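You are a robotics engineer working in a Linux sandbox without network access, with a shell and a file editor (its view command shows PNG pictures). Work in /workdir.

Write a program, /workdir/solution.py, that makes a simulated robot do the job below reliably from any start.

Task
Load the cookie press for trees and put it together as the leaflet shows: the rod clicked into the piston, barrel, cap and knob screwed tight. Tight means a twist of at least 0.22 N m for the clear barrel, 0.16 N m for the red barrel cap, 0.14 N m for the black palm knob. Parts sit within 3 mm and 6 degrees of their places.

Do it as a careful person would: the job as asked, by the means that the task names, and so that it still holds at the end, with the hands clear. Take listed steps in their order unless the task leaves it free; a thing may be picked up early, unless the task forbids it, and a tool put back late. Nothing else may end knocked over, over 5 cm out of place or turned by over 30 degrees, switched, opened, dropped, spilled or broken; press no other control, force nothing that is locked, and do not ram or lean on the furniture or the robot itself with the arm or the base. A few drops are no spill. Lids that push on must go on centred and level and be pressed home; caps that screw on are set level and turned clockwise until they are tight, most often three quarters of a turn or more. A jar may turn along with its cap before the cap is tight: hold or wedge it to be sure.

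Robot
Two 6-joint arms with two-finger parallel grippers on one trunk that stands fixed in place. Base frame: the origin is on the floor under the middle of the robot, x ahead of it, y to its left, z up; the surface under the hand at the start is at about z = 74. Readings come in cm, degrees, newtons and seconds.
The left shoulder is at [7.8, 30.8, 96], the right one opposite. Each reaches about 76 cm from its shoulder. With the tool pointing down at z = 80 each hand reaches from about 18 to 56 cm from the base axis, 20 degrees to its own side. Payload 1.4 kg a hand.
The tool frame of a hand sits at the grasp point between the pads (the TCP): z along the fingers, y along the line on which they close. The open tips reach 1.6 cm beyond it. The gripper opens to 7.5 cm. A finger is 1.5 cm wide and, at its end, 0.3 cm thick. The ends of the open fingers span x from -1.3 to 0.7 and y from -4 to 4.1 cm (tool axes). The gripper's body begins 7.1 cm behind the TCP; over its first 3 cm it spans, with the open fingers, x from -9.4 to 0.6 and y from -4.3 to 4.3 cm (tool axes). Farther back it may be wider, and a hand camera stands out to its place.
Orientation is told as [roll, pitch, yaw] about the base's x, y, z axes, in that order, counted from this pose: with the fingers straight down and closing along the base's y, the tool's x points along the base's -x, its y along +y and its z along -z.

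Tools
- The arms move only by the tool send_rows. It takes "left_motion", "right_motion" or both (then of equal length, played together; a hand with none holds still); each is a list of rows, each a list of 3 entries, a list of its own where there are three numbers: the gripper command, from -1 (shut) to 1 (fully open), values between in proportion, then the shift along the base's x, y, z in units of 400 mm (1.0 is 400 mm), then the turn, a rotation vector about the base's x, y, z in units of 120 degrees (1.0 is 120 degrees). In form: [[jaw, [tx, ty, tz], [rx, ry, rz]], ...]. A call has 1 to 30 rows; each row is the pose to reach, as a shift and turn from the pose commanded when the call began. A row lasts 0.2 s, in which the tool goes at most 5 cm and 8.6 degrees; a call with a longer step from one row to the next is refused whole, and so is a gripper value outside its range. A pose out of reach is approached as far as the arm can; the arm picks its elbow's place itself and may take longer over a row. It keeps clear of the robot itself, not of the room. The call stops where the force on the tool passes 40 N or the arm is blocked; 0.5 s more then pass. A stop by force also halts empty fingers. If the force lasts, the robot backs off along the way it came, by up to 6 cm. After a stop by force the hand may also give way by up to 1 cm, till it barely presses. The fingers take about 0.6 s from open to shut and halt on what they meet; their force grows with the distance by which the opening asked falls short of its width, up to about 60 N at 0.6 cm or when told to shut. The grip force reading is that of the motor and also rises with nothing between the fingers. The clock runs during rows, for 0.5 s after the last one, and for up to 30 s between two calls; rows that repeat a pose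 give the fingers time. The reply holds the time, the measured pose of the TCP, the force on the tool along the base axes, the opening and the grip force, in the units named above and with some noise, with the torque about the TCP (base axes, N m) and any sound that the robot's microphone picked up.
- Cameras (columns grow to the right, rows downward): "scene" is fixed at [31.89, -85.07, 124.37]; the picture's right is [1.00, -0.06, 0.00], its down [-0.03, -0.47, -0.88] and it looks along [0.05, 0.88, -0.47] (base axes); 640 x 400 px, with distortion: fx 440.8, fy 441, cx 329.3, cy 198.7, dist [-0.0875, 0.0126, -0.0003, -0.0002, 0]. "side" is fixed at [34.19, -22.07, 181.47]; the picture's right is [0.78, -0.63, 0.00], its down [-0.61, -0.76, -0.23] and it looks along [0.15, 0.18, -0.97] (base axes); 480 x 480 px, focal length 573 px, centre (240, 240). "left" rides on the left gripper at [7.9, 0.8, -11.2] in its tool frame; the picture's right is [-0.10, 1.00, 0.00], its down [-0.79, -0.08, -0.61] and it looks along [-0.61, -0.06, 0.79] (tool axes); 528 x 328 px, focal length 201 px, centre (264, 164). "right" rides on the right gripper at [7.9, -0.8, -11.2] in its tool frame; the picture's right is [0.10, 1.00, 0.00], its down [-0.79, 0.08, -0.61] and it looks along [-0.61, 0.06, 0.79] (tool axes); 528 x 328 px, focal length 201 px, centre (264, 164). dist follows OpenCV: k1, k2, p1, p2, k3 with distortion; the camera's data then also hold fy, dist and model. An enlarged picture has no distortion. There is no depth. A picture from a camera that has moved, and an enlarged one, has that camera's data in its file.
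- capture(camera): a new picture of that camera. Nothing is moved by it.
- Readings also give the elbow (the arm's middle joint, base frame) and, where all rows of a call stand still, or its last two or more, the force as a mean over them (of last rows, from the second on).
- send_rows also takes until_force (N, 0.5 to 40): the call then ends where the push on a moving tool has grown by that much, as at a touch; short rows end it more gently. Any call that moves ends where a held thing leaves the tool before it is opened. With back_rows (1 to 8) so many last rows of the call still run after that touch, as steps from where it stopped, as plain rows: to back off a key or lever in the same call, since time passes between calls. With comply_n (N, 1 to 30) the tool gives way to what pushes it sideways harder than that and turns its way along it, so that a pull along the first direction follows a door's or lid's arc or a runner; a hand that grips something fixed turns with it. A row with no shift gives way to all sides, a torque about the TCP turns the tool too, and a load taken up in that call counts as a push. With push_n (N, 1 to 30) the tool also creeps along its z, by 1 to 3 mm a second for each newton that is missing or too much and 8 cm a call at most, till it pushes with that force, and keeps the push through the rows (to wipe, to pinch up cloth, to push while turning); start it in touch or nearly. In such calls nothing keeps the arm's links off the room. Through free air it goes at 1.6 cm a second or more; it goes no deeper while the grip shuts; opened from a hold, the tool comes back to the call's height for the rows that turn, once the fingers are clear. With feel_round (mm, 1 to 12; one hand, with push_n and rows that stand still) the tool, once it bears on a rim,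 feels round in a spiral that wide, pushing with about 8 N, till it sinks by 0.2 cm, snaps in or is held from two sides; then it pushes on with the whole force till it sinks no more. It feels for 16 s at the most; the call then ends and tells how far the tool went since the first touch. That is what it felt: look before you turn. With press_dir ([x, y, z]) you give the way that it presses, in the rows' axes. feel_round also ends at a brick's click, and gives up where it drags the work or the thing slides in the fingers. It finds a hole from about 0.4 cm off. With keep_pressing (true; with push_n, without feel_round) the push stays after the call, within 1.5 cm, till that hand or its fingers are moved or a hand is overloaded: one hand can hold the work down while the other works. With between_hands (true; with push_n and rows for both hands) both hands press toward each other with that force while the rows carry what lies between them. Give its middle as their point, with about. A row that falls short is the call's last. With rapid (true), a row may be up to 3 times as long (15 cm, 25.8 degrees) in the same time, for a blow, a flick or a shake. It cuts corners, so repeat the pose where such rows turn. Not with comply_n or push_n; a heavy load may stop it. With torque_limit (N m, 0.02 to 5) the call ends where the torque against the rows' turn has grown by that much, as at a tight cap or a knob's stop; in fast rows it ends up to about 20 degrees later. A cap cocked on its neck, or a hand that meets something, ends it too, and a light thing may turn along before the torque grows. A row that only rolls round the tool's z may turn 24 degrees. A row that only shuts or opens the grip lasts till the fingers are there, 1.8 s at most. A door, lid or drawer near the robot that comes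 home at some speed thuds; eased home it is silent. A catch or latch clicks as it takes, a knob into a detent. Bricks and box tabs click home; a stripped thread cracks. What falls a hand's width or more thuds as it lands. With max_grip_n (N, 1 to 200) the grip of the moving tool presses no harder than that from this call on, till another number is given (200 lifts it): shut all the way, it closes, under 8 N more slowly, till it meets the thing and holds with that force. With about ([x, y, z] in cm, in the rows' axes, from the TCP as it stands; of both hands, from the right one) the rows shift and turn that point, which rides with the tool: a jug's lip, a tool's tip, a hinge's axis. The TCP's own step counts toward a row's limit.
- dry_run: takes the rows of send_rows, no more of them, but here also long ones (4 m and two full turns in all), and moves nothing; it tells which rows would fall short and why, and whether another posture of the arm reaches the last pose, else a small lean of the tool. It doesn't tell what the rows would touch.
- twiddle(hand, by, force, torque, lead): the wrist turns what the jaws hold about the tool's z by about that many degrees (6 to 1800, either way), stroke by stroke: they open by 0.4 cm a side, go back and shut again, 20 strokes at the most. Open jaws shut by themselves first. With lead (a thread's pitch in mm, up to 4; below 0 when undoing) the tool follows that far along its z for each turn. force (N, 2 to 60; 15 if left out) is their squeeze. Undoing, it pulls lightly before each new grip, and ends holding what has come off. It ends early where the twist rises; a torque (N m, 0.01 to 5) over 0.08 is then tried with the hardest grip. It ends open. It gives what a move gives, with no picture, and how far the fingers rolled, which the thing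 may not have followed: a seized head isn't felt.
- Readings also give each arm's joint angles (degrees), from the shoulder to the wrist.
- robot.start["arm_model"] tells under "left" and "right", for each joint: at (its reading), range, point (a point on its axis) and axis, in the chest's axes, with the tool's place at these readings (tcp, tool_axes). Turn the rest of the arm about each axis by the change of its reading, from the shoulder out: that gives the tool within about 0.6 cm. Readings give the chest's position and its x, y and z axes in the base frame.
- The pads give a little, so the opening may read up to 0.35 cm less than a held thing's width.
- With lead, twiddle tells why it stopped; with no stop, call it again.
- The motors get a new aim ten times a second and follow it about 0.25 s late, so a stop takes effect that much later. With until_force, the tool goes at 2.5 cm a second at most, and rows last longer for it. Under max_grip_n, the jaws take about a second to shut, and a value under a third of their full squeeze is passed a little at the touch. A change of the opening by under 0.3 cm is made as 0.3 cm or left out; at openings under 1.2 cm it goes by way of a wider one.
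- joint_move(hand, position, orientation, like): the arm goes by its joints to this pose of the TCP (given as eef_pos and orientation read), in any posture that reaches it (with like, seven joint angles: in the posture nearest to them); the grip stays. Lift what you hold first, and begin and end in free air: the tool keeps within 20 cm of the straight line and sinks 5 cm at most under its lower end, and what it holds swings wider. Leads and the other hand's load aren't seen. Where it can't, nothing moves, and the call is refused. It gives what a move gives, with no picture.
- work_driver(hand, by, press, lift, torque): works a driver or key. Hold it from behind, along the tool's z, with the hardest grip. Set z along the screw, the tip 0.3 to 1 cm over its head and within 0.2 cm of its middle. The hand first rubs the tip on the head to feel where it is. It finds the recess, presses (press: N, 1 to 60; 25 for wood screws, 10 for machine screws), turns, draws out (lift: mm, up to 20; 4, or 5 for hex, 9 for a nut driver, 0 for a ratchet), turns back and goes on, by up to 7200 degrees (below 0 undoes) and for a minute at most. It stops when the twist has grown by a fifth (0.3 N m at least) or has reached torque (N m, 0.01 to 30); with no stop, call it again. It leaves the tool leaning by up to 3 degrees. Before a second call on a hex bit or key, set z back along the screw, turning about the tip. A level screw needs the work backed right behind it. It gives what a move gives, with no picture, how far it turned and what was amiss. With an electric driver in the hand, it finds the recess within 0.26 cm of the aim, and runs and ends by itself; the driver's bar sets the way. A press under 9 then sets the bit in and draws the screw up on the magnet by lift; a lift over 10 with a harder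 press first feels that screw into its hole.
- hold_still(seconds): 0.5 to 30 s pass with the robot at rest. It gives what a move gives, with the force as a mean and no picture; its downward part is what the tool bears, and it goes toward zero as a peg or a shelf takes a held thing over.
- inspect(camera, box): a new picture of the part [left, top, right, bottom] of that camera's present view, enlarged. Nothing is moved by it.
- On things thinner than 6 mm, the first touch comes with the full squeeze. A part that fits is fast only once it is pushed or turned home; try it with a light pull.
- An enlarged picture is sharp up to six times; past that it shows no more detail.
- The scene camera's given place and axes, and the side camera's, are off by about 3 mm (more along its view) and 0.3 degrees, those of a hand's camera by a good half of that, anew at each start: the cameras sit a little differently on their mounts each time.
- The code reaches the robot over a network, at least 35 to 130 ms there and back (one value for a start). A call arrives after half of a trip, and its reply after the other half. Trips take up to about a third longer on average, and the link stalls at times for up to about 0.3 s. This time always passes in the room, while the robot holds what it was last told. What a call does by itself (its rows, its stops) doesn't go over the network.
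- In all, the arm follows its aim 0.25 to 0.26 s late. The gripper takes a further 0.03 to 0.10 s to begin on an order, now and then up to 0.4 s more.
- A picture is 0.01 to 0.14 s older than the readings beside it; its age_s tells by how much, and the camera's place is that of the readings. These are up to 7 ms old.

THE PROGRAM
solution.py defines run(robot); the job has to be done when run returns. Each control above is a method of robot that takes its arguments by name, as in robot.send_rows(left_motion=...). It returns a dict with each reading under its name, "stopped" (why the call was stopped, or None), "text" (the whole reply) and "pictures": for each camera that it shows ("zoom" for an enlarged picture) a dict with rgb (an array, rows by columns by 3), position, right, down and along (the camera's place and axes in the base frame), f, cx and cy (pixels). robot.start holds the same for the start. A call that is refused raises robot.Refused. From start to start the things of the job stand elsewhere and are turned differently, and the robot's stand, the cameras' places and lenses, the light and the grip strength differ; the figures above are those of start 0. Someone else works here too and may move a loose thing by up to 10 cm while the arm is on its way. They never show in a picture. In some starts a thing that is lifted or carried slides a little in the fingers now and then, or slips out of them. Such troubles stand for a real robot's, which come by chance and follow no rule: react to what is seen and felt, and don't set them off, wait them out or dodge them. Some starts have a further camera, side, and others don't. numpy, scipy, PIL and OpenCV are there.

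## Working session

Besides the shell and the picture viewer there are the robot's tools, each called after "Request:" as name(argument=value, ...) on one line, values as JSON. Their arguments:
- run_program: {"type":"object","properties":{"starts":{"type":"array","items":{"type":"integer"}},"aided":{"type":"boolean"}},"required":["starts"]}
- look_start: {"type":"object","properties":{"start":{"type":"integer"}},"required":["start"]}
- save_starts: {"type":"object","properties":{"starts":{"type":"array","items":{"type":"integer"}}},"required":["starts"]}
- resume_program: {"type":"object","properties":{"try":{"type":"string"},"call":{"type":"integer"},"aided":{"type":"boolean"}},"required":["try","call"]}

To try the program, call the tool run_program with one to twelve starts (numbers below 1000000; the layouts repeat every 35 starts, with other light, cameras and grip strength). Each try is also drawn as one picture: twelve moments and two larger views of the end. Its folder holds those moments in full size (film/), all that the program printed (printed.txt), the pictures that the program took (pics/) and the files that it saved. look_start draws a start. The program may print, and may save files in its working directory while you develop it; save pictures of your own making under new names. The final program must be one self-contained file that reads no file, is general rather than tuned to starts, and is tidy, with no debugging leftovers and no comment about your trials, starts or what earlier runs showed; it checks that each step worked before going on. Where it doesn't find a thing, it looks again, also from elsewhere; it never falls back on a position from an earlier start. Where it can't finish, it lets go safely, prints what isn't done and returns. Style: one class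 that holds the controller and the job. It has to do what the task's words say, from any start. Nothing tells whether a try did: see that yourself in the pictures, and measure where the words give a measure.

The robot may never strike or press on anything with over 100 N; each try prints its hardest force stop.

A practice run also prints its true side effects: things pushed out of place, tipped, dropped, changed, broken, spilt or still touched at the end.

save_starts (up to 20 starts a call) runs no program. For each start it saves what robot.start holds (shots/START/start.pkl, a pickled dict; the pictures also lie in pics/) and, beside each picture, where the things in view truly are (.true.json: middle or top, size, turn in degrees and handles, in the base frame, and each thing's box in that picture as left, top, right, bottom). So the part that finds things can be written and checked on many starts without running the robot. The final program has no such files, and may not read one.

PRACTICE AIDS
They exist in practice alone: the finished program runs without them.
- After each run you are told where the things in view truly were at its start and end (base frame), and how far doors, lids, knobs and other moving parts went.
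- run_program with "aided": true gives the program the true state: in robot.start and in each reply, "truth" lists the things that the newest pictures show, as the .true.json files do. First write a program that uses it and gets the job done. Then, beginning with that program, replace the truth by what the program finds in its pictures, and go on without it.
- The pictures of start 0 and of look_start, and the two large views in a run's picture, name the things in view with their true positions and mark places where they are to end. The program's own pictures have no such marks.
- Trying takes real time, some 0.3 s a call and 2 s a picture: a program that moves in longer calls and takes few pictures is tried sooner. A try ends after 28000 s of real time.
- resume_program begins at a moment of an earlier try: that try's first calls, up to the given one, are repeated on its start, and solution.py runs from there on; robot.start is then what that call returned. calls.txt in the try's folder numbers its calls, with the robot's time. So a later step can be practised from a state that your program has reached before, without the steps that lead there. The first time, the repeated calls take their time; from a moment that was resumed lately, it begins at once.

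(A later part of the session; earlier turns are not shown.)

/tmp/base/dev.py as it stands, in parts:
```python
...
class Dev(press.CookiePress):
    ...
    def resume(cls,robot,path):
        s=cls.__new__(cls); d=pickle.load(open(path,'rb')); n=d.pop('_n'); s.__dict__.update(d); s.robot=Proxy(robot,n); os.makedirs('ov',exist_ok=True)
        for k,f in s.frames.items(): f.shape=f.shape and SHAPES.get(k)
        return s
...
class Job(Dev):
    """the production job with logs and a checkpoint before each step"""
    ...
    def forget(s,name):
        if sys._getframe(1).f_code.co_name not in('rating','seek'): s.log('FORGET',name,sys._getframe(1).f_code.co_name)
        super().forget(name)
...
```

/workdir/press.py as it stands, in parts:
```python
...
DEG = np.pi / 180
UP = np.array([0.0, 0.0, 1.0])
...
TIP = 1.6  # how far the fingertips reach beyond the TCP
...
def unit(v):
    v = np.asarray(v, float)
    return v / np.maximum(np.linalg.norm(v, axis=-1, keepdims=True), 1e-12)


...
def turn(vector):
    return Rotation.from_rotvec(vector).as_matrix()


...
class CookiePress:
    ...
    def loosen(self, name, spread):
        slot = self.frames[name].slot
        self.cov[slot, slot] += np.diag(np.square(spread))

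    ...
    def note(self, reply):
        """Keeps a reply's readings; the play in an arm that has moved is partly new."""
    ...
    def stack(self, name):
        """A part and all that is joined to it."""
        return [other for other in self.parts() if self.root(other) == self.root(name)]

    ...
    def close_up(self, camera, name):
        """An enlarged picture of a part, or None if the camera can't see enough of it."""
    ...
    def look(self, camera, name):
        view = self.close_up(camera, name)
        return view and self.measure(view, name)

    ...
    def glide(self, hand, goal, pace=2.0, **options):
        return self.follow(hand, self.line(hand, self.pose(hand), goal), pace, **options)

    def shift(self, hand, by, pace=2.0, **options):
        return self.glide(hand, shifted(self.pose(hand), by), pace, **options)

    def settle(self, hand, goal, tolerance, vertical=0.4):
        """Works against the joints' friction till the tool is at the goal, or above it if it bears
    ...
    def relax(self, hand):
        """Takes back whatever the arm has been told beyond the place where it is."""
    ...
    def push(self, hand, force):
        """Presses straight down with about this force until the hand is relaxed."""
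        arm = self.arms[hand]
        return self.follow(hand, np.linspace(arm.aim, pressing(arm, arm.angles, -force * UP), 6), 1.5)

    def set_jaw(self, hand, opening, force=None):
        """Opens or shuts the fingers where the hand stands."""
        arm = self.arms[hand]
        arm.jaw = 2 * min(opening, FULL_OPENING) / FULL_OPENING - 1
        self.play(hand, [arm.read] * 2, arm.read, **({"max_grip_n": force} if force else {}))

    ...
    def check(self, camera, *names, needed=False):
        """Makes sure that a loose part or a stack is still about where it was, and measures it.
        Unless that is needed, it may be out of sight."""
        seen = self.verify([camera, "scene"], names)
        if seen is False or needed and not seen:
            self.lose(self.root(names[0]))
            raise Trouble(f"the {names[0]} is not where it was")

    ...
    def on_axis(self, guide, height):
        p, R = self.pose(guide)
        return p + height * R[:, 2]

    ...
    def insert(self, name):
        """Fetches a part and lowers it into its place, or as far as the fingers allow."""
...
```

```bash
cd /workdir; cat > x1.py <<'EOF'
import sys; sys.path.insert(0,'/workdir')
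from dev import *
def run(robot):
    s=Job.resume(robot,'/workdir/runs/035_start3/ck_2.pkl'); s.note(robot.start); [setattr(a,'aim',a.angles) for a in s.arms.values()]; s.arms['left'].jaw=.53; s.loosen('ring',[.3,.3,0,0,0,0]); s.forget('disc')
    h='left'; s.check(h,'ring'); T=s.robot.truth
    def state(tag):
        s.look('scene','ring'); print(tag,T['ring']['centre'],T['disc']['centre'],T['disc']['tilt'],s.arms[h].opening,s.arms[h].force)
    state('start')
    cv2.imwrite('jam.png',s.close_up(h,'ring').rgb[...,::-1])
    high=unit(np.array([.26,.2,0]))      # toward the high edge
    def pose(off,z,roll):
        y=high*np.sign(high@s.pose(h)[1][:,1]); R=np.stack([np.cross(y,-UP),y,-UP],1)
        R=turn(np.cross(high,UP)*roll)@R
        return s.on_axis('ring',z)+off*high-TIP*R[:,2],R
    s.shift(h,2*UP)
    if MODE=='pinch':
        s.set_jaw(h,7.5)
        for z in (4,3.3,2.35):
            s.settle(h,pose(0,z,10*DEG),.12,1); s.check(h,'ring')
        for f in (6,15,30):
            s.set_jaw(h,0,f); state('pinch %d'%f)
        s.set_jaw(h,7)
    else:
        s.set_jaw(h,0,10); s.arms[h].width=0
        for z in (4.2,3.3):
            s.settle(h,pose(1.9,z,0),.12,1); s.check(h,'ring')
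        s.glide(h,pose(1.9,2.6,0),.4); state('touch')
        for f in (4,9,15):
            s.push(h,f); state('push %d'%f)
        s.relax(h)
    s.shift(h,3*UP); state('end')
MODE='pinch'
EOF
cp x1.py solution.py; grep -m1 "@118 left  disc" runs/035_start3/log.txt | cut -c1-150
```

```text
  @118 left  disc sup 0.67 sur 4 m1.0 sh0.8 d[0.35 0.09 0.57] r[  6.33 -19.95   0.05] disc c[31.45 -3.15 76.  ] tilt 20.9 true [32.1, -3.4, 76.0] tilt
```

Request:
resume_program(try="035_start3", call=112, aided=true)

```text
start 3: the program ran to its end; ended at 145 s after 33 calls; force stops 0; side effects: none; picture: runs/037_start3/film.png
truly, at the start (base frame, cm): foot ring middle [60.2, -13.3, 75.3], turned 75.0 degrees; green tree disc middle [39.3, 40.4, 76.3], turned -88.0 degrees; dough log middle [44.6, 35.1, 76.6], turned 61.0 degrees; white piston middle [51.7, 13.9, 75.1], turned -17.0 degrees; orange stop collar middle [50.3, -13.9, 75.2], turned -33.0 degrees; clear barrel middle [30.8, 39.7, 76.6], turned -46.0 degrees; steel rod middle [55.0, -2.0, 80.1], turned -90.0 degrees; red barrel cap middle [46.5, -35.0, 75.0], turned -44.0 degrees; black palm knob middle [39.8, 10.2, 75.4], turned 120.0 degrees; yellow star disc middle [39.0, 49.5, 76.3], turned -90.0 degrees; pink heart disc middle [34.3, 30.1, 74.7], turned -107.0 degrees; white coaster middle [53.5, 37.9, 74.3], turned -84.0 degrees
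truly, at the end (base frame, cm): foot ring middle [34.1, -1.6, 75.3], turned 161.0 degrees; green tree disc middle [34.3, -1.5, 76.0], turned 157.0 degrees; dough log middle [44.6, 35.1, 76.6], turned 61.0 degrees; white piston middle [51.7, 13.9, 75.1], turned -17.0 degrees; orange stop collar middle [50.3, -13.9, 75.2], turned -33.0 degrees; clear barrel middle [30.8, 39.7, 76.6], turned -46.0 degrees; steel rod middle [55.0, -2.0, 80.1], turned -90.0 degrees; red barrel cap middle [46.5, -35.0, 75.0], turned -44.0 degrees; black palm knob middle [39.8, 10.2, 75.4], turned 120.0 degrees; pink heart disc middle [34.3, 30.1, 74.7], turned -107.0 degrees
start [31.9, -3.5, 75.3] [32.1, -3.4, 76.0] 21 5.77 [ 0.4 -0.7 -0.9]
pinch 6 [34.1, -1.6, 75.3] [34.3, -1.5, 76.0] 21 0.0 [ 0.  -1.1  1.1]
pinch 15 [34.1, -1.6, 75.3] [34.3, -1.5, 76.0] 21 0.0 [0.3 0.  0.2]
pinch 30 [34.1, -1.6, 75.3] [34.3, -1.5, 76.0] 21 0.0 [-0.3 -0.1  0.8]
end [34.1, -1.6, 75.3] [34.3, -1.5, 76.0] 21 6.98 [ 0.2 -0.9 -0.5]
```

```bash
cd /workdir; ls; wc -l src/* press.py; cat build.py; cat job.py; cat dev.py
```

```text
__pycache__
a1.py
a2.py
a3.py
b1.py
build.py
c1.py
c2.py
c3.py
cal0.pkl
cal0.py
d1.py
d2.py
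dev.py
dev0.py
e40.py
e41.py
e42.py
e43.py
e44.py
ed.py
ev
ex.py
fit0.py
g0.py
job.py
k1.py
kin0.py
lg
log.txt
mont.py
off.py
offcal.pkl
ov
pics
press.py
prof0.py
prof1.py
prof2.py
res.py
runs
shots
solution.py
src
src_032
start0
sv.py
t1.py
t10.py
t11.py
t12.py
t13.py
t14.py
t15.py
t16.py
t2.py
t3.py
t4.py
t5.py
t6.py
t7.py
t8.py
t9.py
v
x1.py
   365 src/p1_head.py
   286 src/p2_fit.py
   165 src/p3_space.py
   330 src/p4_core.py
    91 src/p5a_route.py
   159 src/p5b_find.py
   207 src/p6_grasp.py
   500 src/p7_job.py
  2103 press.py
  4206 total
import glob,sys
open('/workdir/press.py','w').write(''.join(open(f).read() for f in sorted(glob.glob('/workdir/src/p*.py'))))
import sys; sys.path.insert(0,'/workdir')
from dev import *
def run(robot):
    Job(robot).main()
import os
os.environ.setdefault('OPENBLAS_NUM_THREADS','1')
import pickle,time,sys,traceback
import numpy as np, cv2
cv2.setNumThreads(1)
import press
from press import *
np.set_printoptions(precision=2,suppress=True,linewidth=170)
NAMES={'foot ring':'ring','green tree disc':'disc','dough log':'dough','white piston':'piston','orange stop collar':'collar','clear barrel':'barrel','steel rod':'rod','red barrel cap':'cap','black palm knob':'knob','yellow star disc':'star','pink heart disc':'heart','white coaster':'coaster','leaflet':'leaflet'}
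def truth_pose(t):
    S=SHAPES[NAMES[t['name']]]; c=np.array(t['centre'],float)
    if t['tilt']>45: ax=heading(np.radians(t['yaw']))
    else: ax=UP; c[2]=t['foot_top_z'][0]+S.height/2
    return c-ax*S.height/2,along(ax)
T0=time.time(); LIMIT=[65]
class TimeUp(Exception): pass
class Proxy:
    def __init__(s,robot,n=0):
        s.r=robot; s.start=robot.start; s.Refused=robot.Refused; s.n=n; s.f=open('log.txt','w',buffering=1); s.truth={}; s.t=robot.start.get('time_s',0)
        s.keep(robot.start)
    def keep(s,r):
        for t in r.get('truth') or []: s.truth[NAMES.get(t['name'],t['name'])]=t
    def log(s,*a): print(*a,file=s.f)
    def __getattr__(s,name):
        def call(**kw):
            if time.time()-T0>60*LIMIT[0]: raise TimeUp()
            try: r=getattr(s.r,name)(**kw)
            except s.Refused as e:
                s.log('REFUSED',name,e); raise
            s.n+=1; s.keep(r); s.t=r.get('time_s',s.t)
            if name not in('capture','inspect'):
                h=kw.get('hand') or ('left' if 'left_motion' in kw else 'right')
                m=kw.get(h+'_motion'); o={k:v for k,v in kw.items() if 'motion' not in k}
                extra={k:v for k,v in r.items() if not k.startswith(('left_','right_','chest')) and 'allow' not in k and k not in('text','pictures','truth','time_s','stopped','stops so far')}
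                if h+'_eef_pos' in r:
                    s.log('#%d t%.0f %s %s'%(s.n,s.t,name[:4],h[0]),('n%d j%.2f d%s'%(len(m),m[-1][0],np.array(m[-1][1])*40) if m else ''),o or '','p',r[h+'_eef_pos'],'F',r[h+'_contact_force'],'T',r[h+'_wrist_torque'],'w',r[h+'_gripper_width'],'g',r[h+'_grasp_force'],r['stopped'] or '',extra or '')
                if os.environ.get('VERB') or s.__dict__.get('verbose'): s.log('    TEXT',[l for l in r['text'].split('\n') if not l.startswith(('left','right','chest','time_s','truth'))])
            return r
        return call
class Dev(press.CookiePress):
    overlays=True
    def __init__(s,robot):
        super().__init__(Proxy(robot)); os.makedirs('ov',exist_ok=True)
    @classmethod
    def resume(cls,robot,path):
        s=cls.__new__(cls); d=pickle.load(open(path,'rb')); n=d.pop('_n'); s.__dict__.update(d); s.robot=Proxy(robot,n); os.makedirs('ov',exist_ok=True)
        for k,f in s.frames.items(): f.shape=f.shape and SHAPES.get(k)
        return s
    def log(s,*a): s.robot.log(*a)
    def checkpoint(s,tag,quiet=False):
        d={k:v for k,v in s.__dict__.items() if k not in('robot','last_fit')}; d['_n']=s.robot.n
        pickle.dump(d,open('ck_%s.pkl'%tag,'wb')); s.log('CHECKPOINT',tag,'call',s.robot.n)
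    def from_truth(s):
        for n,t in s.robot.truth.items():
            if n in SHAPES and n!='leaflet': s.add(n,None,truth_pose(t),[.06,.06,.02,.002,.002,.02])
        if 'rod' in s.frames: s.add('holder',None,(s.pose('rod')[0]-.6*UP,np.eye(3)),[.1,.1,.02,.002,.002,.02])
    def rest(s,name,p,R,doubt): s.add(name,None,(p,R),[doubt,doubt,.03,.004,.004,doubt/5*(abs(R[2,2])<.5)])
    def show(s,name):
        p,R=s.pose(name); t=s.robot.truth.get(name); c=p+R[:,2]*SHAPES[name].height/2
        return '%s c%s tilt %.1f'%(name,c,angle_between(R[:,2],UP)/DEG)+(' true %s tilt %s yaw %s'%(t['centre'],t['tilt'],t['yaw']) if t else '')
    def draw(s,view,names,tag):
        im=view.rgb.copy(); view.pose=s.pose(view.camera)
        for name in names:
            pose=s.pose(name); e=visible_outline(view,SHAPES[name],pose,lambda p:s.hidden(view.pose[0],p,name),260)
            for x,y in np.round(project(view,e.points@pose[1].T+pose[0])).astype(int): im[y:y+1,x:x+1]=(0,255,0) if name!='disc' else (255,0,255)
        cv2.putText(im,tag,(3,im.shape[0]-6),0,.45,(255,255,0),1)
        cv2.imwrite('ov/%03d_%s.png'%(s.robot.n,names[0] if names else 'x'),im[...,::-1])
    def fit(s,view,name):
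        s.last_fit=super().fit(view,name); return s.last_fit
    def measure(s,view,name):
        t=time.process_time(); ok=super().measure(view,name); f=s.last_fit
        if f is None: return ok
        tag='%s %s '%(view.camera[:5],name)+('none' if f is None else 'sup %.2f sur %.0f m%.1f sh%.1f'%(f.support,f.surprise,f.match,f.share))+('' if ok else ' REJECT')
        s.log('  @%d'%s.robot.n,tag,'' if f is None else 'd%s r%s'%(f.motion[:3],f.motion[3:]/DEG),s.show(name),'%.2fs'%(time.process_time()-t))
        if s.overlays:
            old=s.frames[name].pose
            if not ok and f is not None:
                base=s.pose(s.frames[name].parent); s.frames[name].pose=compose(invert(base),nudged(s.pose(name),f.motion))
            s.draw(view,[name],tag); s.frames[name].pose=old
        return ok
def tool(yaw,tilt=0):
    return turn(UP*yaw*DEG)@turn([0,-tilt*DEG,0])@TOOL_DOWN
class Job(Dev):
    """the production job with logs and a checkpoint before each step"""
    def attempt(s,title,step,*a):
        k=s.__dict__.setdefault('k',0); s.checkpoint('%d'%k,quiet=True); s.log('STEP',k,title,'t%.0f wall %.0f'%(s.robot.t,(time.time()-T0)/60)); s.k=k+1
        def logged(*a):
            try: step(*a)
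            except (Trouble,s.robot.Refused) as e:
                s.log('TROUBLE',e,'|',' < '.join('%s:%d'%(f.name,f.lineno) for f in traceback.extract_tb(e.__traceback__)[:0:-1])); raise
        return super().attempt(title,logged,*a)
    def steps(s):
        return super().steps()[s.__dict__.get('k',0):s.__dict__.get('until',99)]
    def take(s,name,plan):
        s.log('TAKE',name,plan.hand,'merit %.1f'%plan.merit,'tool z',(s.pose(name)[1]@plan.grip[1])[:,2]); super().take(name,plan)
    def regrip(s,hand,name,spin):
        s.log('REGRIP',name,hand,'%.0f'%(spin/DEG)); super().regrip(hand,name,spin)
        T=s.robot.truth
        if T: s.log('  YAWS',*['%s y%s z%s xy%s|'%(n,T[n]['yaw'],T[n]['foot_top_z'][0],T[n]['centre'][:2]) for n in (name,THREADS[name].base) if n in T],'est h %.2f'%s.height(name,THREADS[name].base))
    def forget(s,name):
        if sys._getframe(1).f_code.co_name not in('rating','seek'): s.log('FORGET',name,sys._getframe(1).f_code.co_name)
        super().forget(name)
    def set_down(s,hand,goal):
        s.log('SETDOWN',s.arms[hand].held,hand,goal[0],goal[1][:,2]); super().set_down(hand,goal)
    def mind_ends(s):
        s.log('ENDS h %.2f'%s.height('barrel','ring'),s.show('barrel')); super().mind_ends()
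    def wiggle(s,hand,fit,depth):
        s.log('WIGGLE',s.arms[hand].held,'h %.2f'%s.height(s.arms[hand].held,fit.guide)); r=super().wiggle(hand,fit,depth); s.log('WIGGLED',r,'h %.2f'%s.height(s.arms[hand].held,fit.guide)); return r
    def tighten(s,hand,name,arc):
        s.log('TIGHTEN',name); r=super().tighten(hand,name,arc); s.log('TIGHTENED',name,r); return r
    def last_stroke(s,name,plan):
        s.log('LAST',name,plan.hand,'arc',plan.arc/DEG,'last',plan.last/DEG,'hoist',plan.hoist,'helper spin %.0f'%(plan.steadying[1]/DEG)); return super().last_stroke(name,plan)
    def play(s,hand,poses,start,**o):
        r=super().play(hand,poses,start,**o); a=s.arms[hand]; e=linkage(a,a.aim).p-a.read[0]
        if not r: s.log('SHORT',[l for l in s.reading['text'].split('\n') if not l.startswith(('left','right','chest','time_s','truth'))][:3])
        if np.linalg.norm(e)>1.3+np.linalg.norm(a.force)/3: s.log('STALE',hand,e,a.force)
        return r
    def fetch(s,name,goal):
        s.log('FETCH',name); return super().fetch(name,goal)
    def main(s):
        try: s.work()
        except Exception: s.log('CRASH',traceback.format_exc()); print('CRASH',traceback.format_exc()[-300:])
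        s.log('END t%.0f calls %d'%(s.robot.t,s.robot.n))
```

```bash
cd /workdir; cat src/p7_job.py
```

```text
    # ---- fitting parts together

    def on_axis(self, guide, height):
        p, R = self.pose(guide)
        return p + height * R[:, 2]

    def height(self, name, guide):
        """How high a part's foot is along its guide."""
        p, R = self.pose(guide)
        return (self.pose(name)[0] - p) @ R[:, 2]

    def lowest_foot(self, hand, fit):
        """How low the held part can go before the fingers meet the rim."""
        if fit.rim is None:
            return fit.seat
        p, R = self.frames[self.arms[hand].held].pose
        spheres = hand_spheres(fit.width + 0.8)
        return max(fit.seat, fit.rim + 0.25 - ((spheres[:, :3] - p) @ R[:, 2] - spheres[:, 3]).min())

    def check_fit(self, hand, guide):
        """Measures the held part and its guide; the clear barrel needs a second point of view."""
        self.check_load(hand)
        self.check(hand, guide)
        for name in ("barrel", "ring") if self.arms[hand].held == "barrel" else ():
            self.look("scene", name)

    def line_up(self, hand, fit):
        """Holds the part just above its entry, in line with its guide."""
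        for rise, tolerance in ((0.9, 0.25), (0.5, 0.15), (0.45, 0.08)):
            height = max(fit.entry, self.lowest_foot(hand, fit) - 0.2) + rise
            self.settle(hand, self.holding(hand, self.on_axis(fit.guide, height)), tolerance)
            if tolerance > 0.1:
                self.check_fit(hand, fit.guide)

    def hover(self, hand, fit, height):
        """Holds the part right over its guide, to be dropped in. False if it won't stay there."""
        for _ in range(3):
            self.settle(hand, self.holding(hand, self.on_axis(fit.guide, height)), 0.08, 0.4)
            self.check_fit(hand, fit.guide)
            if np.linalg.norm((self.pose(self.arms[hand].held)[0] - self.on_axis(fit.guide, height))[:2]) < 0.13:
                return True
        return False

    def sink(self, hand, fit, depth):
        """Lowers the held part along its guide to this height. False if it catches on the way."""
        arm = self.arms[hand]
        for _ in range(25):
            height = self.height(arm.held, fit.guide)
            if height < depth + (0.25 if arm.force[2] > 4 else 0.12):
                return True
            if arm.force[2] > 4 and not self.wiggle(hand, fit, max(height - 0.35, depth + 0.25)):
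                return self.height(arm.held, fit.guide) < depth + 0.4
            goal = max(depth, self.height(arm.held, fit.guide) - 1.5)
            self.glide(hand, self.holding(hand, self.on_axis(fit.guide, goal)), 0.5)
        return False

    def wiggle(self, hand, fit, depth):
        """Feels round in a spiral under a light push. True if the part has dropped to this height."""
        arm = self.arms[hand]
        self.relax(hand)
        start, share = self.pose(hand), np.linspace(0, 1, 40)
        self.push(hand, 4)
        for inner, outer in ((0, 0.3), (0.3, 0.5), (0.5, 0.7)):
            offsets = np.interp(share, [0, 0.1, 0.9, 1], [0, inner, outer, 0])[:, None] * heading(14 * share)
            path = joint_readings(arm, start[0] + offsets, np.tile(start[1], (len(share), 1, 1)))[0]
            self.follow(hand, pressing(arm, path, -4 * UP), 0.3)
            if self.height(arm.held, fit.guide) < depth:
                break
        dropped = self.height(arm.held, fit.guide) < depth
        self.relax(hand)
        return dropped

    def insert(self, name):
        """Fetches a part and lowers it into its place, or as far as the fingers allow."""
        fit = FITS[name]
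        self.scan("scene")
        self.find("ring")
        depth = fit.seat if fit.rim is None else max(fit.seat, fit.rim - SHAPES[name].height + 1)
        goal = ((self.on_axis(fit.guide, depth), np.eye(3)), fit.entry + 2.5 - depth,
                [part for part in self.stack("ring") if part != "rod"])
        hand = self.fetch(name, goal)
        self.bring(hand, *goal)
        self.check(hand, fit.guide)
        self.look("scene", name)
        for _ in range(3):
            self.line_up(hand, fit)
            depth = self.lowest_foot(hand, fit)
            if self.hover(hand, fit, depth) if depth > fit.entry else self.sink(hand, fit, depth):
                return hand
            self.glide(hand, self.holding(hand, self.on_axis(fit.guide, fit.entry + 1.5)), 1)
        raise Trouble(f"the {name} does not go in")

    def join(self, name, base, height, play):
        """From now on a part sits on the base, at this height and within so much play."""
        self.add(name, base, (height * UP, np.eye(3)), [play, play, 0.1, play / 6, play / 6, 0])

    def in_place(self, name, base, seat, tolerance=0.3):
        """Looks whether a part is on the stack, as it may be after a step has gone wrong."""
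        self.find("ring")
        if self.root(name) == "ring":
            self.check("scene", *self.stack("ring"))
            if missed([self.look(camera, name) for camera in CAMERAS]):
                self.lose(name)
        self.find(name)
        if self.root(name) == name and self.seated(name, base, seat, tolerance):
            self.join(name, base, self.height(name, base), 0.05)
        return self.root(name) == "ring"

    def coax_disc(self):
        """Shuts the fingers just above the ring, to push in a disc that has caught on its rim."""
        lean, grip = self.pose("disc")[1][:, 2], invert(gripped(self.random.uniform(2.7, 2.85), TIP, 0))
        axes, plans = turn(np.arctan2(lean[1], lean[0]) * UP), []
        for hand in HANDS:
            merit = self.merits(hand, (self.pose("ring")[0], axes), grip, FULL_OPENING, 4, ["ring", "disc"])
            merit -= 8 * abs(np.cos(SPINS))
            plans.append(Record(merit=merit.max(), hand=hand, axes=axes @ turn(SPINS[merit.argmax()] * UP)))
        plan = best(plans)
        if not plan:
            raise Trouble("no hand can reach the disc in the ring")
        self.park(other_hand(plan.hand))
        self.set_jaw(plan.hand, FULL_OPENING)
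        self.travel(plan.hand, compose((self.on_axis("ring", 4), plan.axes), grip))
        for rise, tolerance in ((1, 0.3), (0, 0.1)):
            self.check(plan.hand, "ring")
            self.settle(plan.hand, compose((self.on_axis("ring", rise), plan.axes), grip), tolerance, 1)
        self.set_jaw(plan.hand, 4.4, 8)
        return plan.hand

    def drop_in(self, name, play):
        """Puts in a part that needs no force, and sees that it has come to rest at its seat."""
        fit = FITS[name]
        if not self.in_place(name, fit.guide, fit.seat):
            caught = (name == "disc" == self.root(name)
                      and np.linalg.norm(self.pose(name)[0] - self.on_axis("ring", 2.2)) < 2)
            hand = self.coax_disc() if caught else self.insert(name)
            self.let_go(hand, 0.8)
            self.join(name, fit.guide, fit.seat, play)
            self.loosen(name, [0, 0, 0.25, 0.04, 0.04, 0])
            self.retreat(hand)
            self.check(hand, fit.guide)
        self.confirm_seat(name, fit.guide, fit.seat)

    def seated(self, name, base, seat, tolerance=0.3):
        (p, R), axis = self.pose(name), self.pose(base)[1][:, 2]
        height = self.height(name, base)
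        return (abs(height - seat) < tolerance and angle_between(R[:, 2], axis) < 5 * DEG
                and np.linalg.norm(p - self.on_axis(base, height)) < 0.6)

    def confirm_seat(self, name, base, seat):
        if not any([self.look(camera, name) for camera in CAMERAS]) or not self.seated(name, base, seat):
            self.lose(name)
            raise Trouble(f"the {name} does not sit in its place")

    def click_rod(self):
        """Pushes the rod home from above; held at a slant, it is stood in the socket and taken anew."""
        if self.root("rod") == "ring":
            return self.confirm_seat("rod", "piston", FITS["rod"].seat)
        hand = self.insert("rod")
        if self.pose(hand)[1][2, 2] > -np.cos(38 * DEG):
            self.let_go(hand, 2)
            self.retreat(hand)
            self.check(hand, "rod")
            hand = self.insert("rod")
        clicked = False
        for force in (13, 17, 21, 24):
            pushing = self.push(hand, force)
            clicked = "snap" in str(self.reading.get("heard"))
            if clicked or not pushing:
                break
        self.relax(hand)
        if not clicked:
            raise Trouble("the rod does not click into the piston")
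        self.let_go(hand, 2)
        self.join("rod", "piston", FITS["rod"].seat, 0.02)
        self.loosen("piston", [0.06, 0.06, 0.02, 0.005, 0.005, 0])
        self.retreat(hand)
        self.check(hand, "rod", "barrel")

    # ---- screwing

    def wind(self, hand, name, angle, push, pace=3.0):
        """Turns the hand about a part's axis, pressing down meanwhile. False if it is stopped."""
        arm, centre, start = self.arms[hand], self.pose(name)[0], self.pose(hand)
        p, R = spun((centre, np.eye(3)), shifted(start, -centre),
                    np.linspace(0, angle, 2 + int(abs(angle) / (4 * DEG))))
        path = pressing(arm, joint_readings(arm, p, R)[0], -push * UP)
        return self.follow(hand, np.vstack([np.linspace(arm.aim, path[0], 6), path]), pace)

    def facing(self, hand, name, shift=0):
        """A frame at an upright part's foot, from which the spins of this hand are counted."""
        p = self.pose(name)[0] + shift
        out = p - self.arms[hand].foot
        return p, turn(np.arctan2(out[1], out[0]) * UP)

    def spin(self, hand, name):
        across = self.pose(hand)[1][:, 1] @ self.facing(hand, name)[1]
        return np.arctan2(-across[0], across[1])

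    def grips(self, hand, name, spins, shift=0):
        """The tool's poses for screwing a part at these spins."""
        return spun(self.facing(hand, name, shift), THREADS[name].grip, spins)

    def grip(self, hand, name, spin, rise=0.0):
        return tuple(part[0] for part in self.grips(hand, name, [spin], rise * UP))

    def headroom(self, name):
        """How far a hand that screws a part has to rise to be clear of the stack."""
        top = max(self.on_axis(part, SHAPES[part].height)[2] for part in self.stack(name))
        return top + TIP + 1.5 - compose(self.pose(name), THREADS[name].grip)[0][2]

    def steadyings(self, helper, screw, hoist):
        """The ways in which the helping hand can grip the hoisted stack, with its arm's spheres."""
        arm, pose = self.arms[helper], self.facing(helper, screw.steadied, hoist)
        opening = min(FITS[screw.steadied].width + 3, FULL_OPENING)
        for hold in screw.steadying:
            merit = np.minimum(*(self.merits(helper, pose, invert(shifted(hold, back * UP)), opening, 0,
                                             self.stack("ring")) for back in (0, 5)))
            angles = joint_readings(arm, *spun(pose, invert(hold), SPINS))[0]
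            for k in np.flatnonzero(merit > -np.inf):
                yield merit[k], (hold, SPINS[k], opening), arm_spheres(arm, angles[k:k + 1], hand_spheres(opening))

    def turning_plans(self, hand, name):
        """Ways for this hand to screw a part: its arc of spins, the door through which it comes
        and goes, the hoist, how the other hand steadies the stack, and the arc of the last stroke."""
        screw, arm, stack = THREADS[name], self.arms[hand], self.stack(name)

        def merits(shift):
            return self.merits(hand, self.facing(hand, name, shift), screw.grip, FULL_OPENING, 0, stack)

        free, doors = merits(0) > -np.inf, merits(self.headroom(name) * UP)
        for rise, pull in screw.hoists:
            hoist = rise * UP - pull * self.facing(hand, name)[1][:, 0]
            if pull and self.gap_at(self.pose("ring")[0] + np.linspace(rise * UP, hoist, 4), stack).min() < 4.5:
                continue
            aloft = merits(hoist) > -np.inf
            turning = arm_spheres(arm, joint_readings(arm, *self.grips(hand, name, SPINS, hoist))[0],
                                  hand_spheres(FITS[name].width + 2))
            for merit, steadying, spheres in self.steadyings(other_hand(hand), screw, hoist):
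                room = aloft & (gaps_to(spheres, *turning) > 1)
                plan = widest_arc(free if rise else room, doors)
                last = plan and widest_arc(room & (plan.arc[0] <= SPINS) & (SPINS <= plan.arc[1]), 0 * SPINS)
                if last:
                    plan.merit = (merit + 1.5 * plan.merit + 2 * min(last.merit, 70 * DEG) - rise / 30 - pull / 8
                                  + self.in_grip(hand, name, plan.arc))
                    plan.hand, plan.hoist, plan.steadying, plan.last = hand, hoist, steadying, last.arc
                    yield plan

    def in_grip(self, hand, name, arc):
        """Whether the hand is round the part already, as it has to be for screwing."""
        spin, (p, R) = self.spin(hand, name), self.pose(hand)
        goal = self.grip(hand, name, spin)
        return (arc[0] - 4 * DEG < spin < arc[1] + 4 * DEG and np.linalg.norm(p - goal[0]) < 2
                and angle_between(R[:, 2], goal[1][:, 2]) < 8 * DEG)

    def come_round(self, hand, name, door):
        """Brings the open hand down round a part that is to be screwed."""
        self.set_jaw(hand, FITS[name].width + 2)
        self.travel(hand, self.grip(hand, name, door, self.headroom(name) + 0.5))
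        self.check(hand, name)
        self.settle(hand, self.grip(hand, name, door, self.headroom(name) - 0.5), 0.3)
        self.glide(hand, self.grip(hand, name, door, 0.8))

    def swivel(self, hand, name, spin):
        """Lets go of a part that is being screwed on, and turns the open hand round it to this spin."""
        arm = self.arms[hand]
        self.let_go(hand, FITS[name].width + 2 - arm.opening)
        self.loosen(self.root(name), [0.3, 0.3, 0.02, 0, 0, 0])
        self.check(hand, name)
        path = joint_readings(arm, *self.grips(hand, name, np.linspace(self.spin(hand, name), spin, 40)))[0]
        if not self.follow(hand, np.vstack([arm.angles, path]), 3):
            raise Trouble(f"the {hand} hand can't turn round the {name}")

    def regrip(self, hand, name, spin):
        self.swivel(hand, name, spin)
        self.check(hand, name, THREADS[name].base)
        self.settle(hand, self.grip(hand, name, spin), 0.15)
        self.clasp(hand, FITS[name].width, 60)

    def steady(self, helper, name, hold, spin, opening):
        """The helping hand comes in from the side and grips the part."""
        def goal(back):
            p, R = self.facing(helper, name)
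            return compose((p, R @ turn(spin * UP)), invert(shifted(hold, back * UP)))

        self.set_jaw(helper, opening)
        self.travel(helper, goal(5))
        for back in (2.5, 0):
            if not self.verify([helper], self.stack(name), (0.05, 0.5)):
                raise Trouble(f"the {helper} hand does not see the {name}")
            self.glide(helper, goal(back), 1.2)
        self.settle(helper, goal(0), 0.1)
        self.clasp(helper, FITS[name].width, 60)

    def hoist(self, hand, name, shift):
        """Lifts the whole stack by a part that has been screwed on, and holds it upright."""
        self.relax(hand)
        self.site = np.r_[self.pose("ring")[0][:2], TABLE_Z]
        self.attach("ring", hand)
        self.arms[hand].held = "ring"
        self.loosen("ring", [0.1, 0.1, 0.1, DEG, DEG, 0])
        self.shift(hand, shift[2] * UP)
        self.check_load(hand)
        if missed([self.look(camera, "ring") for camera in (hand, "scene")]):
            self.attach(name, hand)
            self.arms[hand].held = name
            self.add("ring", None, (self.site, np.eye(3)), [0.5, 0.5, 0.03, 0.004, 0.004, 0])
            raise Trouble(f"the {name} has not taken its thread")
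        self.settle(hand, self.holding(hand, self.site + shift), 0.4, 1)

    def stand_stack(self, hand):
        """Takes the hoisted stack back to its site."""
        self.relax(hand)
        self.release(other_hand(hand))
        self.glide(hand, self.holding(hand, np.r_[self.site[:2], self.pose("ring")[0][2]]))
        self.lower(hand, (self.site, np.eye(3)))

    def tighten(self, hand, name, arc):
        """Turns a part on in short steps against the other hand, and a little further once it is
        tight. True if it is."""
        screw, arm, twists, tight = THREADS[name], self.arms[hand], [0, 0], 0
        while tight < 4 and self.spin(hand, name) - arc[0] > 4 * DEG and len(twists) < 22:
            if not self.wind(hand, name, -6 * DEG, 0 if arm.held else 12, 1.0):
                break
            twists.append(arm.torque[2])
            if np.mean(twists[-3:]) > screw.twist:
                tight += 4 if twists[-1] > 0.45 else 1
        return tight > 0

    def last_stroke(self, name, plan):
        """Tightens a part that has been run down its thread. True if it is tight."""
        self.regrip(plan.hand, name, plan.last[1])
        if not plan.hoist.any():
            return self.tighten(plan.hand, name, plan.last)
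        self.hoist(plan.hand, name, plan.hoist)
        self.steady(other_hand(plan.hand), THREADS[name].steadied, *plan.steadying)
        tight = self.tighten(plan.hand, name, plan.last)
        self.stand_stack(plan.hand)
        return tight

    def release(self, hand):
        """Lets go and takes the hand out of the way."""
        if self.arms[hand].jaw == -1:
            self.let_go(hand, 2.5)
        self.retreat(hand)
        self.park(hand)

    def mind_ends(self):
        """The barrel's ends look alike, but only the lower one takes the ring's thread."""
        if self.height("barrel", "ring") < THREADS["barrel"].seat + 0.25:
            frame = self.frames["barrel"]
            if frame.parent == "ring":
                self.attach("barrel", None)
            frame.pose = upended(SHAPES["barrel"], frame.pose)
            self.loosen("barrel", [0.05] * 3 + [0] * 3)
            self.loosen("ring", [0.6, 0.6, 0, 0, 0, 0])
            self.barrel_top = -UP
            raise Trouble("the barrel is the wrong way up")

    def set_on_thread(self, name):
        screw, hand = THREADS[name], self.insert(name)
        self.push(hand, 6)
        if name == "barrel":
            self.relax(hand)
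            self.check_fit(hand, "ring")
            self.mind_ends()
        self.let_go(hand, 2)
        self.join(name, screw.base, screw.seat + screw.pitch * screw.turns, 0.05)
        self.loosen(name, [0, 0, 0.2, 0, 0, 0])
        self.turns_left[name] = screw.turns

    def run_down(self, hand, name, arc):
        """Turns a part stroke by stroke by the turns that are left of its thread."""
        screw, shares = THREADS[name], [0.5, 0.9, 0.1] * 2
        while self.turns_left[name] > 0.05:
            left = self.turns_left[name] * 2 * np.pi
            stroke = min(np.ptp(arc), left)
            first = arc[0] + stroke + shares[0] * (np.ptp(arc) - stroke)
            self.regrip(hand, name, first)
            if name == "barrel" and self.turns_left[name] > screw.turns - 0.7:
                self.mind_ends()
            if not self.wind(hand, name, -stroke, 4 if name == "knob" else 10):
                shares.pop(0)
            if not shares:
                raise Trouble(f"the {hand} hand can't turn the {name}")
            self.turns_left[name] = max(left - max(first - self.spin(hand, name), 0.1), 0) / 2 / np.pi
            p, R = self.frames[name].pose
            fall = (left / 2 / np.pi - self.turns_left[name]) * screw.pitch
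            self.frames[name].pose = p - min(fall, max(p[2] - screw.seat, 0)) * UP, R
            self.loosen(name, [0, 0, 0.1, 0, 0, 0])

    def screw_on(self, name):
        """Sets a part on its thread, screws it tight and sees that it has come down to its seat."""
        screw = THREADS[name]
        if self.root(name) != "ring":
            self.find("ring")
            if name == "barrel" and np.linalg.norm(self.pose("ring")[0] - self.site) > 4:
                self.place_ring()
        if self.in_place(name, screw.base, screw.seat + 0.3, 0.6):
            self.turns_left.setdefault(name, screw.turns)
        else:
            self.set_on_thread(name)
        plan = best(plan for hand in HANDS for plan in self.turning_plans(hand, name))
        if not plan:
            raise Trouble(f"the hands have no room to turn the {name}")
        hand, helper = plan.hand, other_hand(plan.hand)
        self.release(helper)
        if not plan.hoist.any():
            self.release(hand)
            self.steady(helper, screw.steadied, *plan.steadying)
        if not self.in_grip(hand, name, plan.arc):
            self.retreat(hand)
            self.come_round(hand, name, plan.door)
        self.run_down(hand, name, plan.arc)
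        tight = self.last_stroke(name, plan)
        self.swivel(hand, name, plan.door)
        self.retreat(hand)
        self.release(helper)
        self.loosen("ring", [0.5, 0.5, 0, 0, 0, 0])
        self.check(hand, *self.stack(name)[::-1])
        if not tight:
            self.turns_left[name] = 0.5
            raise Trouble(f"the {name} is not tight yet")
        self.confirm_seat(name, screw.base, screw.seat)

    # ---- the job

    def survey(self):
        for camera in self.vantages(LOOKOUTS[:2]):
            self.scan(camera)
        self.find("leaflet")

    def place_ring(self):
        """Stands the foot ring where both hands can work on it."""
        self.find("ring")
        spots = self.free_spots("ring", 1)
        if not spots:
            raise Trouble("there is no room to work on the table")
        self.site = spots[0]
        if self.root("ring") in HANDS or np.linalg.norm(self.pose("ring")[0] - self.site) > 1.5:
            goal = self.site, np.eye(3)
            self.set_down(self.fetch("ring", (goal, 3, [])), goal)

    def recover(self):
        """Gets the hands clear after a step has gone wrong."""
        for hand, arm in self.arms.items():
            self.relax(hand)
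        for hand, arm in self.arms.items():
            if not arm.held:
                self.let_go(hand, 2.5)
                self.retreat(hand)
        for hand, arm in self.arms.items():
            if arm.held == "ring" and "barrel" in self.stack(hand):
                self.stand_stack(hand)
            self.retreat(hand)

    def attempt(self, title, step, *arguments):
        """Tries a step a few times. True once it has worked."""
        for count in range(8):
            try:
                self.variety = 0.3 * count
                if count:
                    self.recover()
                step(*arguments)
                return True
            except (Trouble, self.robot.Refused, ValueError, LookupError, cv2.error) as trouble:
                print(f"Trouble with '{title}': {trouble}")
        return False

    def steps(self):
        return [("look over the table", self.survey),
                ("stand the foot ring up", self.place_ring),
                ("lay the tree disc into the ring", self.drop_in, "disc", 0.05),
                ("screw the barrel tight", self.screw_on, "barrel"),
                ("load the dough", self.drop_in, "dough", 0.15),
                ("put the piston in", self.drop_in, "piston", 0.07),
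                ("click the rod into the piston", self.click_rod),
                ("screw the cap tight", self.screw_on, "cap"),
                ("slide the collar on", self.drop_in, "collar", 0.03),
                ("screw the knob tight", self.screw_on, "knob")]

    def work(self):
        left = self.steps()
        while left and self.attempt(*left[0]):
            left.pop(0)
        self.attempt("clear the hands", self.stand_back)
        print("Not done: " + "; ".join(step[0] for step in left) if left else "The cookie press is ready.")

    def stand_back(self):
        """Puts down whatever is still held and takes both hands away from the work."""
        self.recover()
        for hand, arm in self.arms.items():
            if arm.held:
                for spot in self.free_spots(arm.held, 1):
                    self.set_down(hand, (spot, np.eye(3)))
            self.park(hand)


def run(robot):
    CookiePress(robot).work()
```

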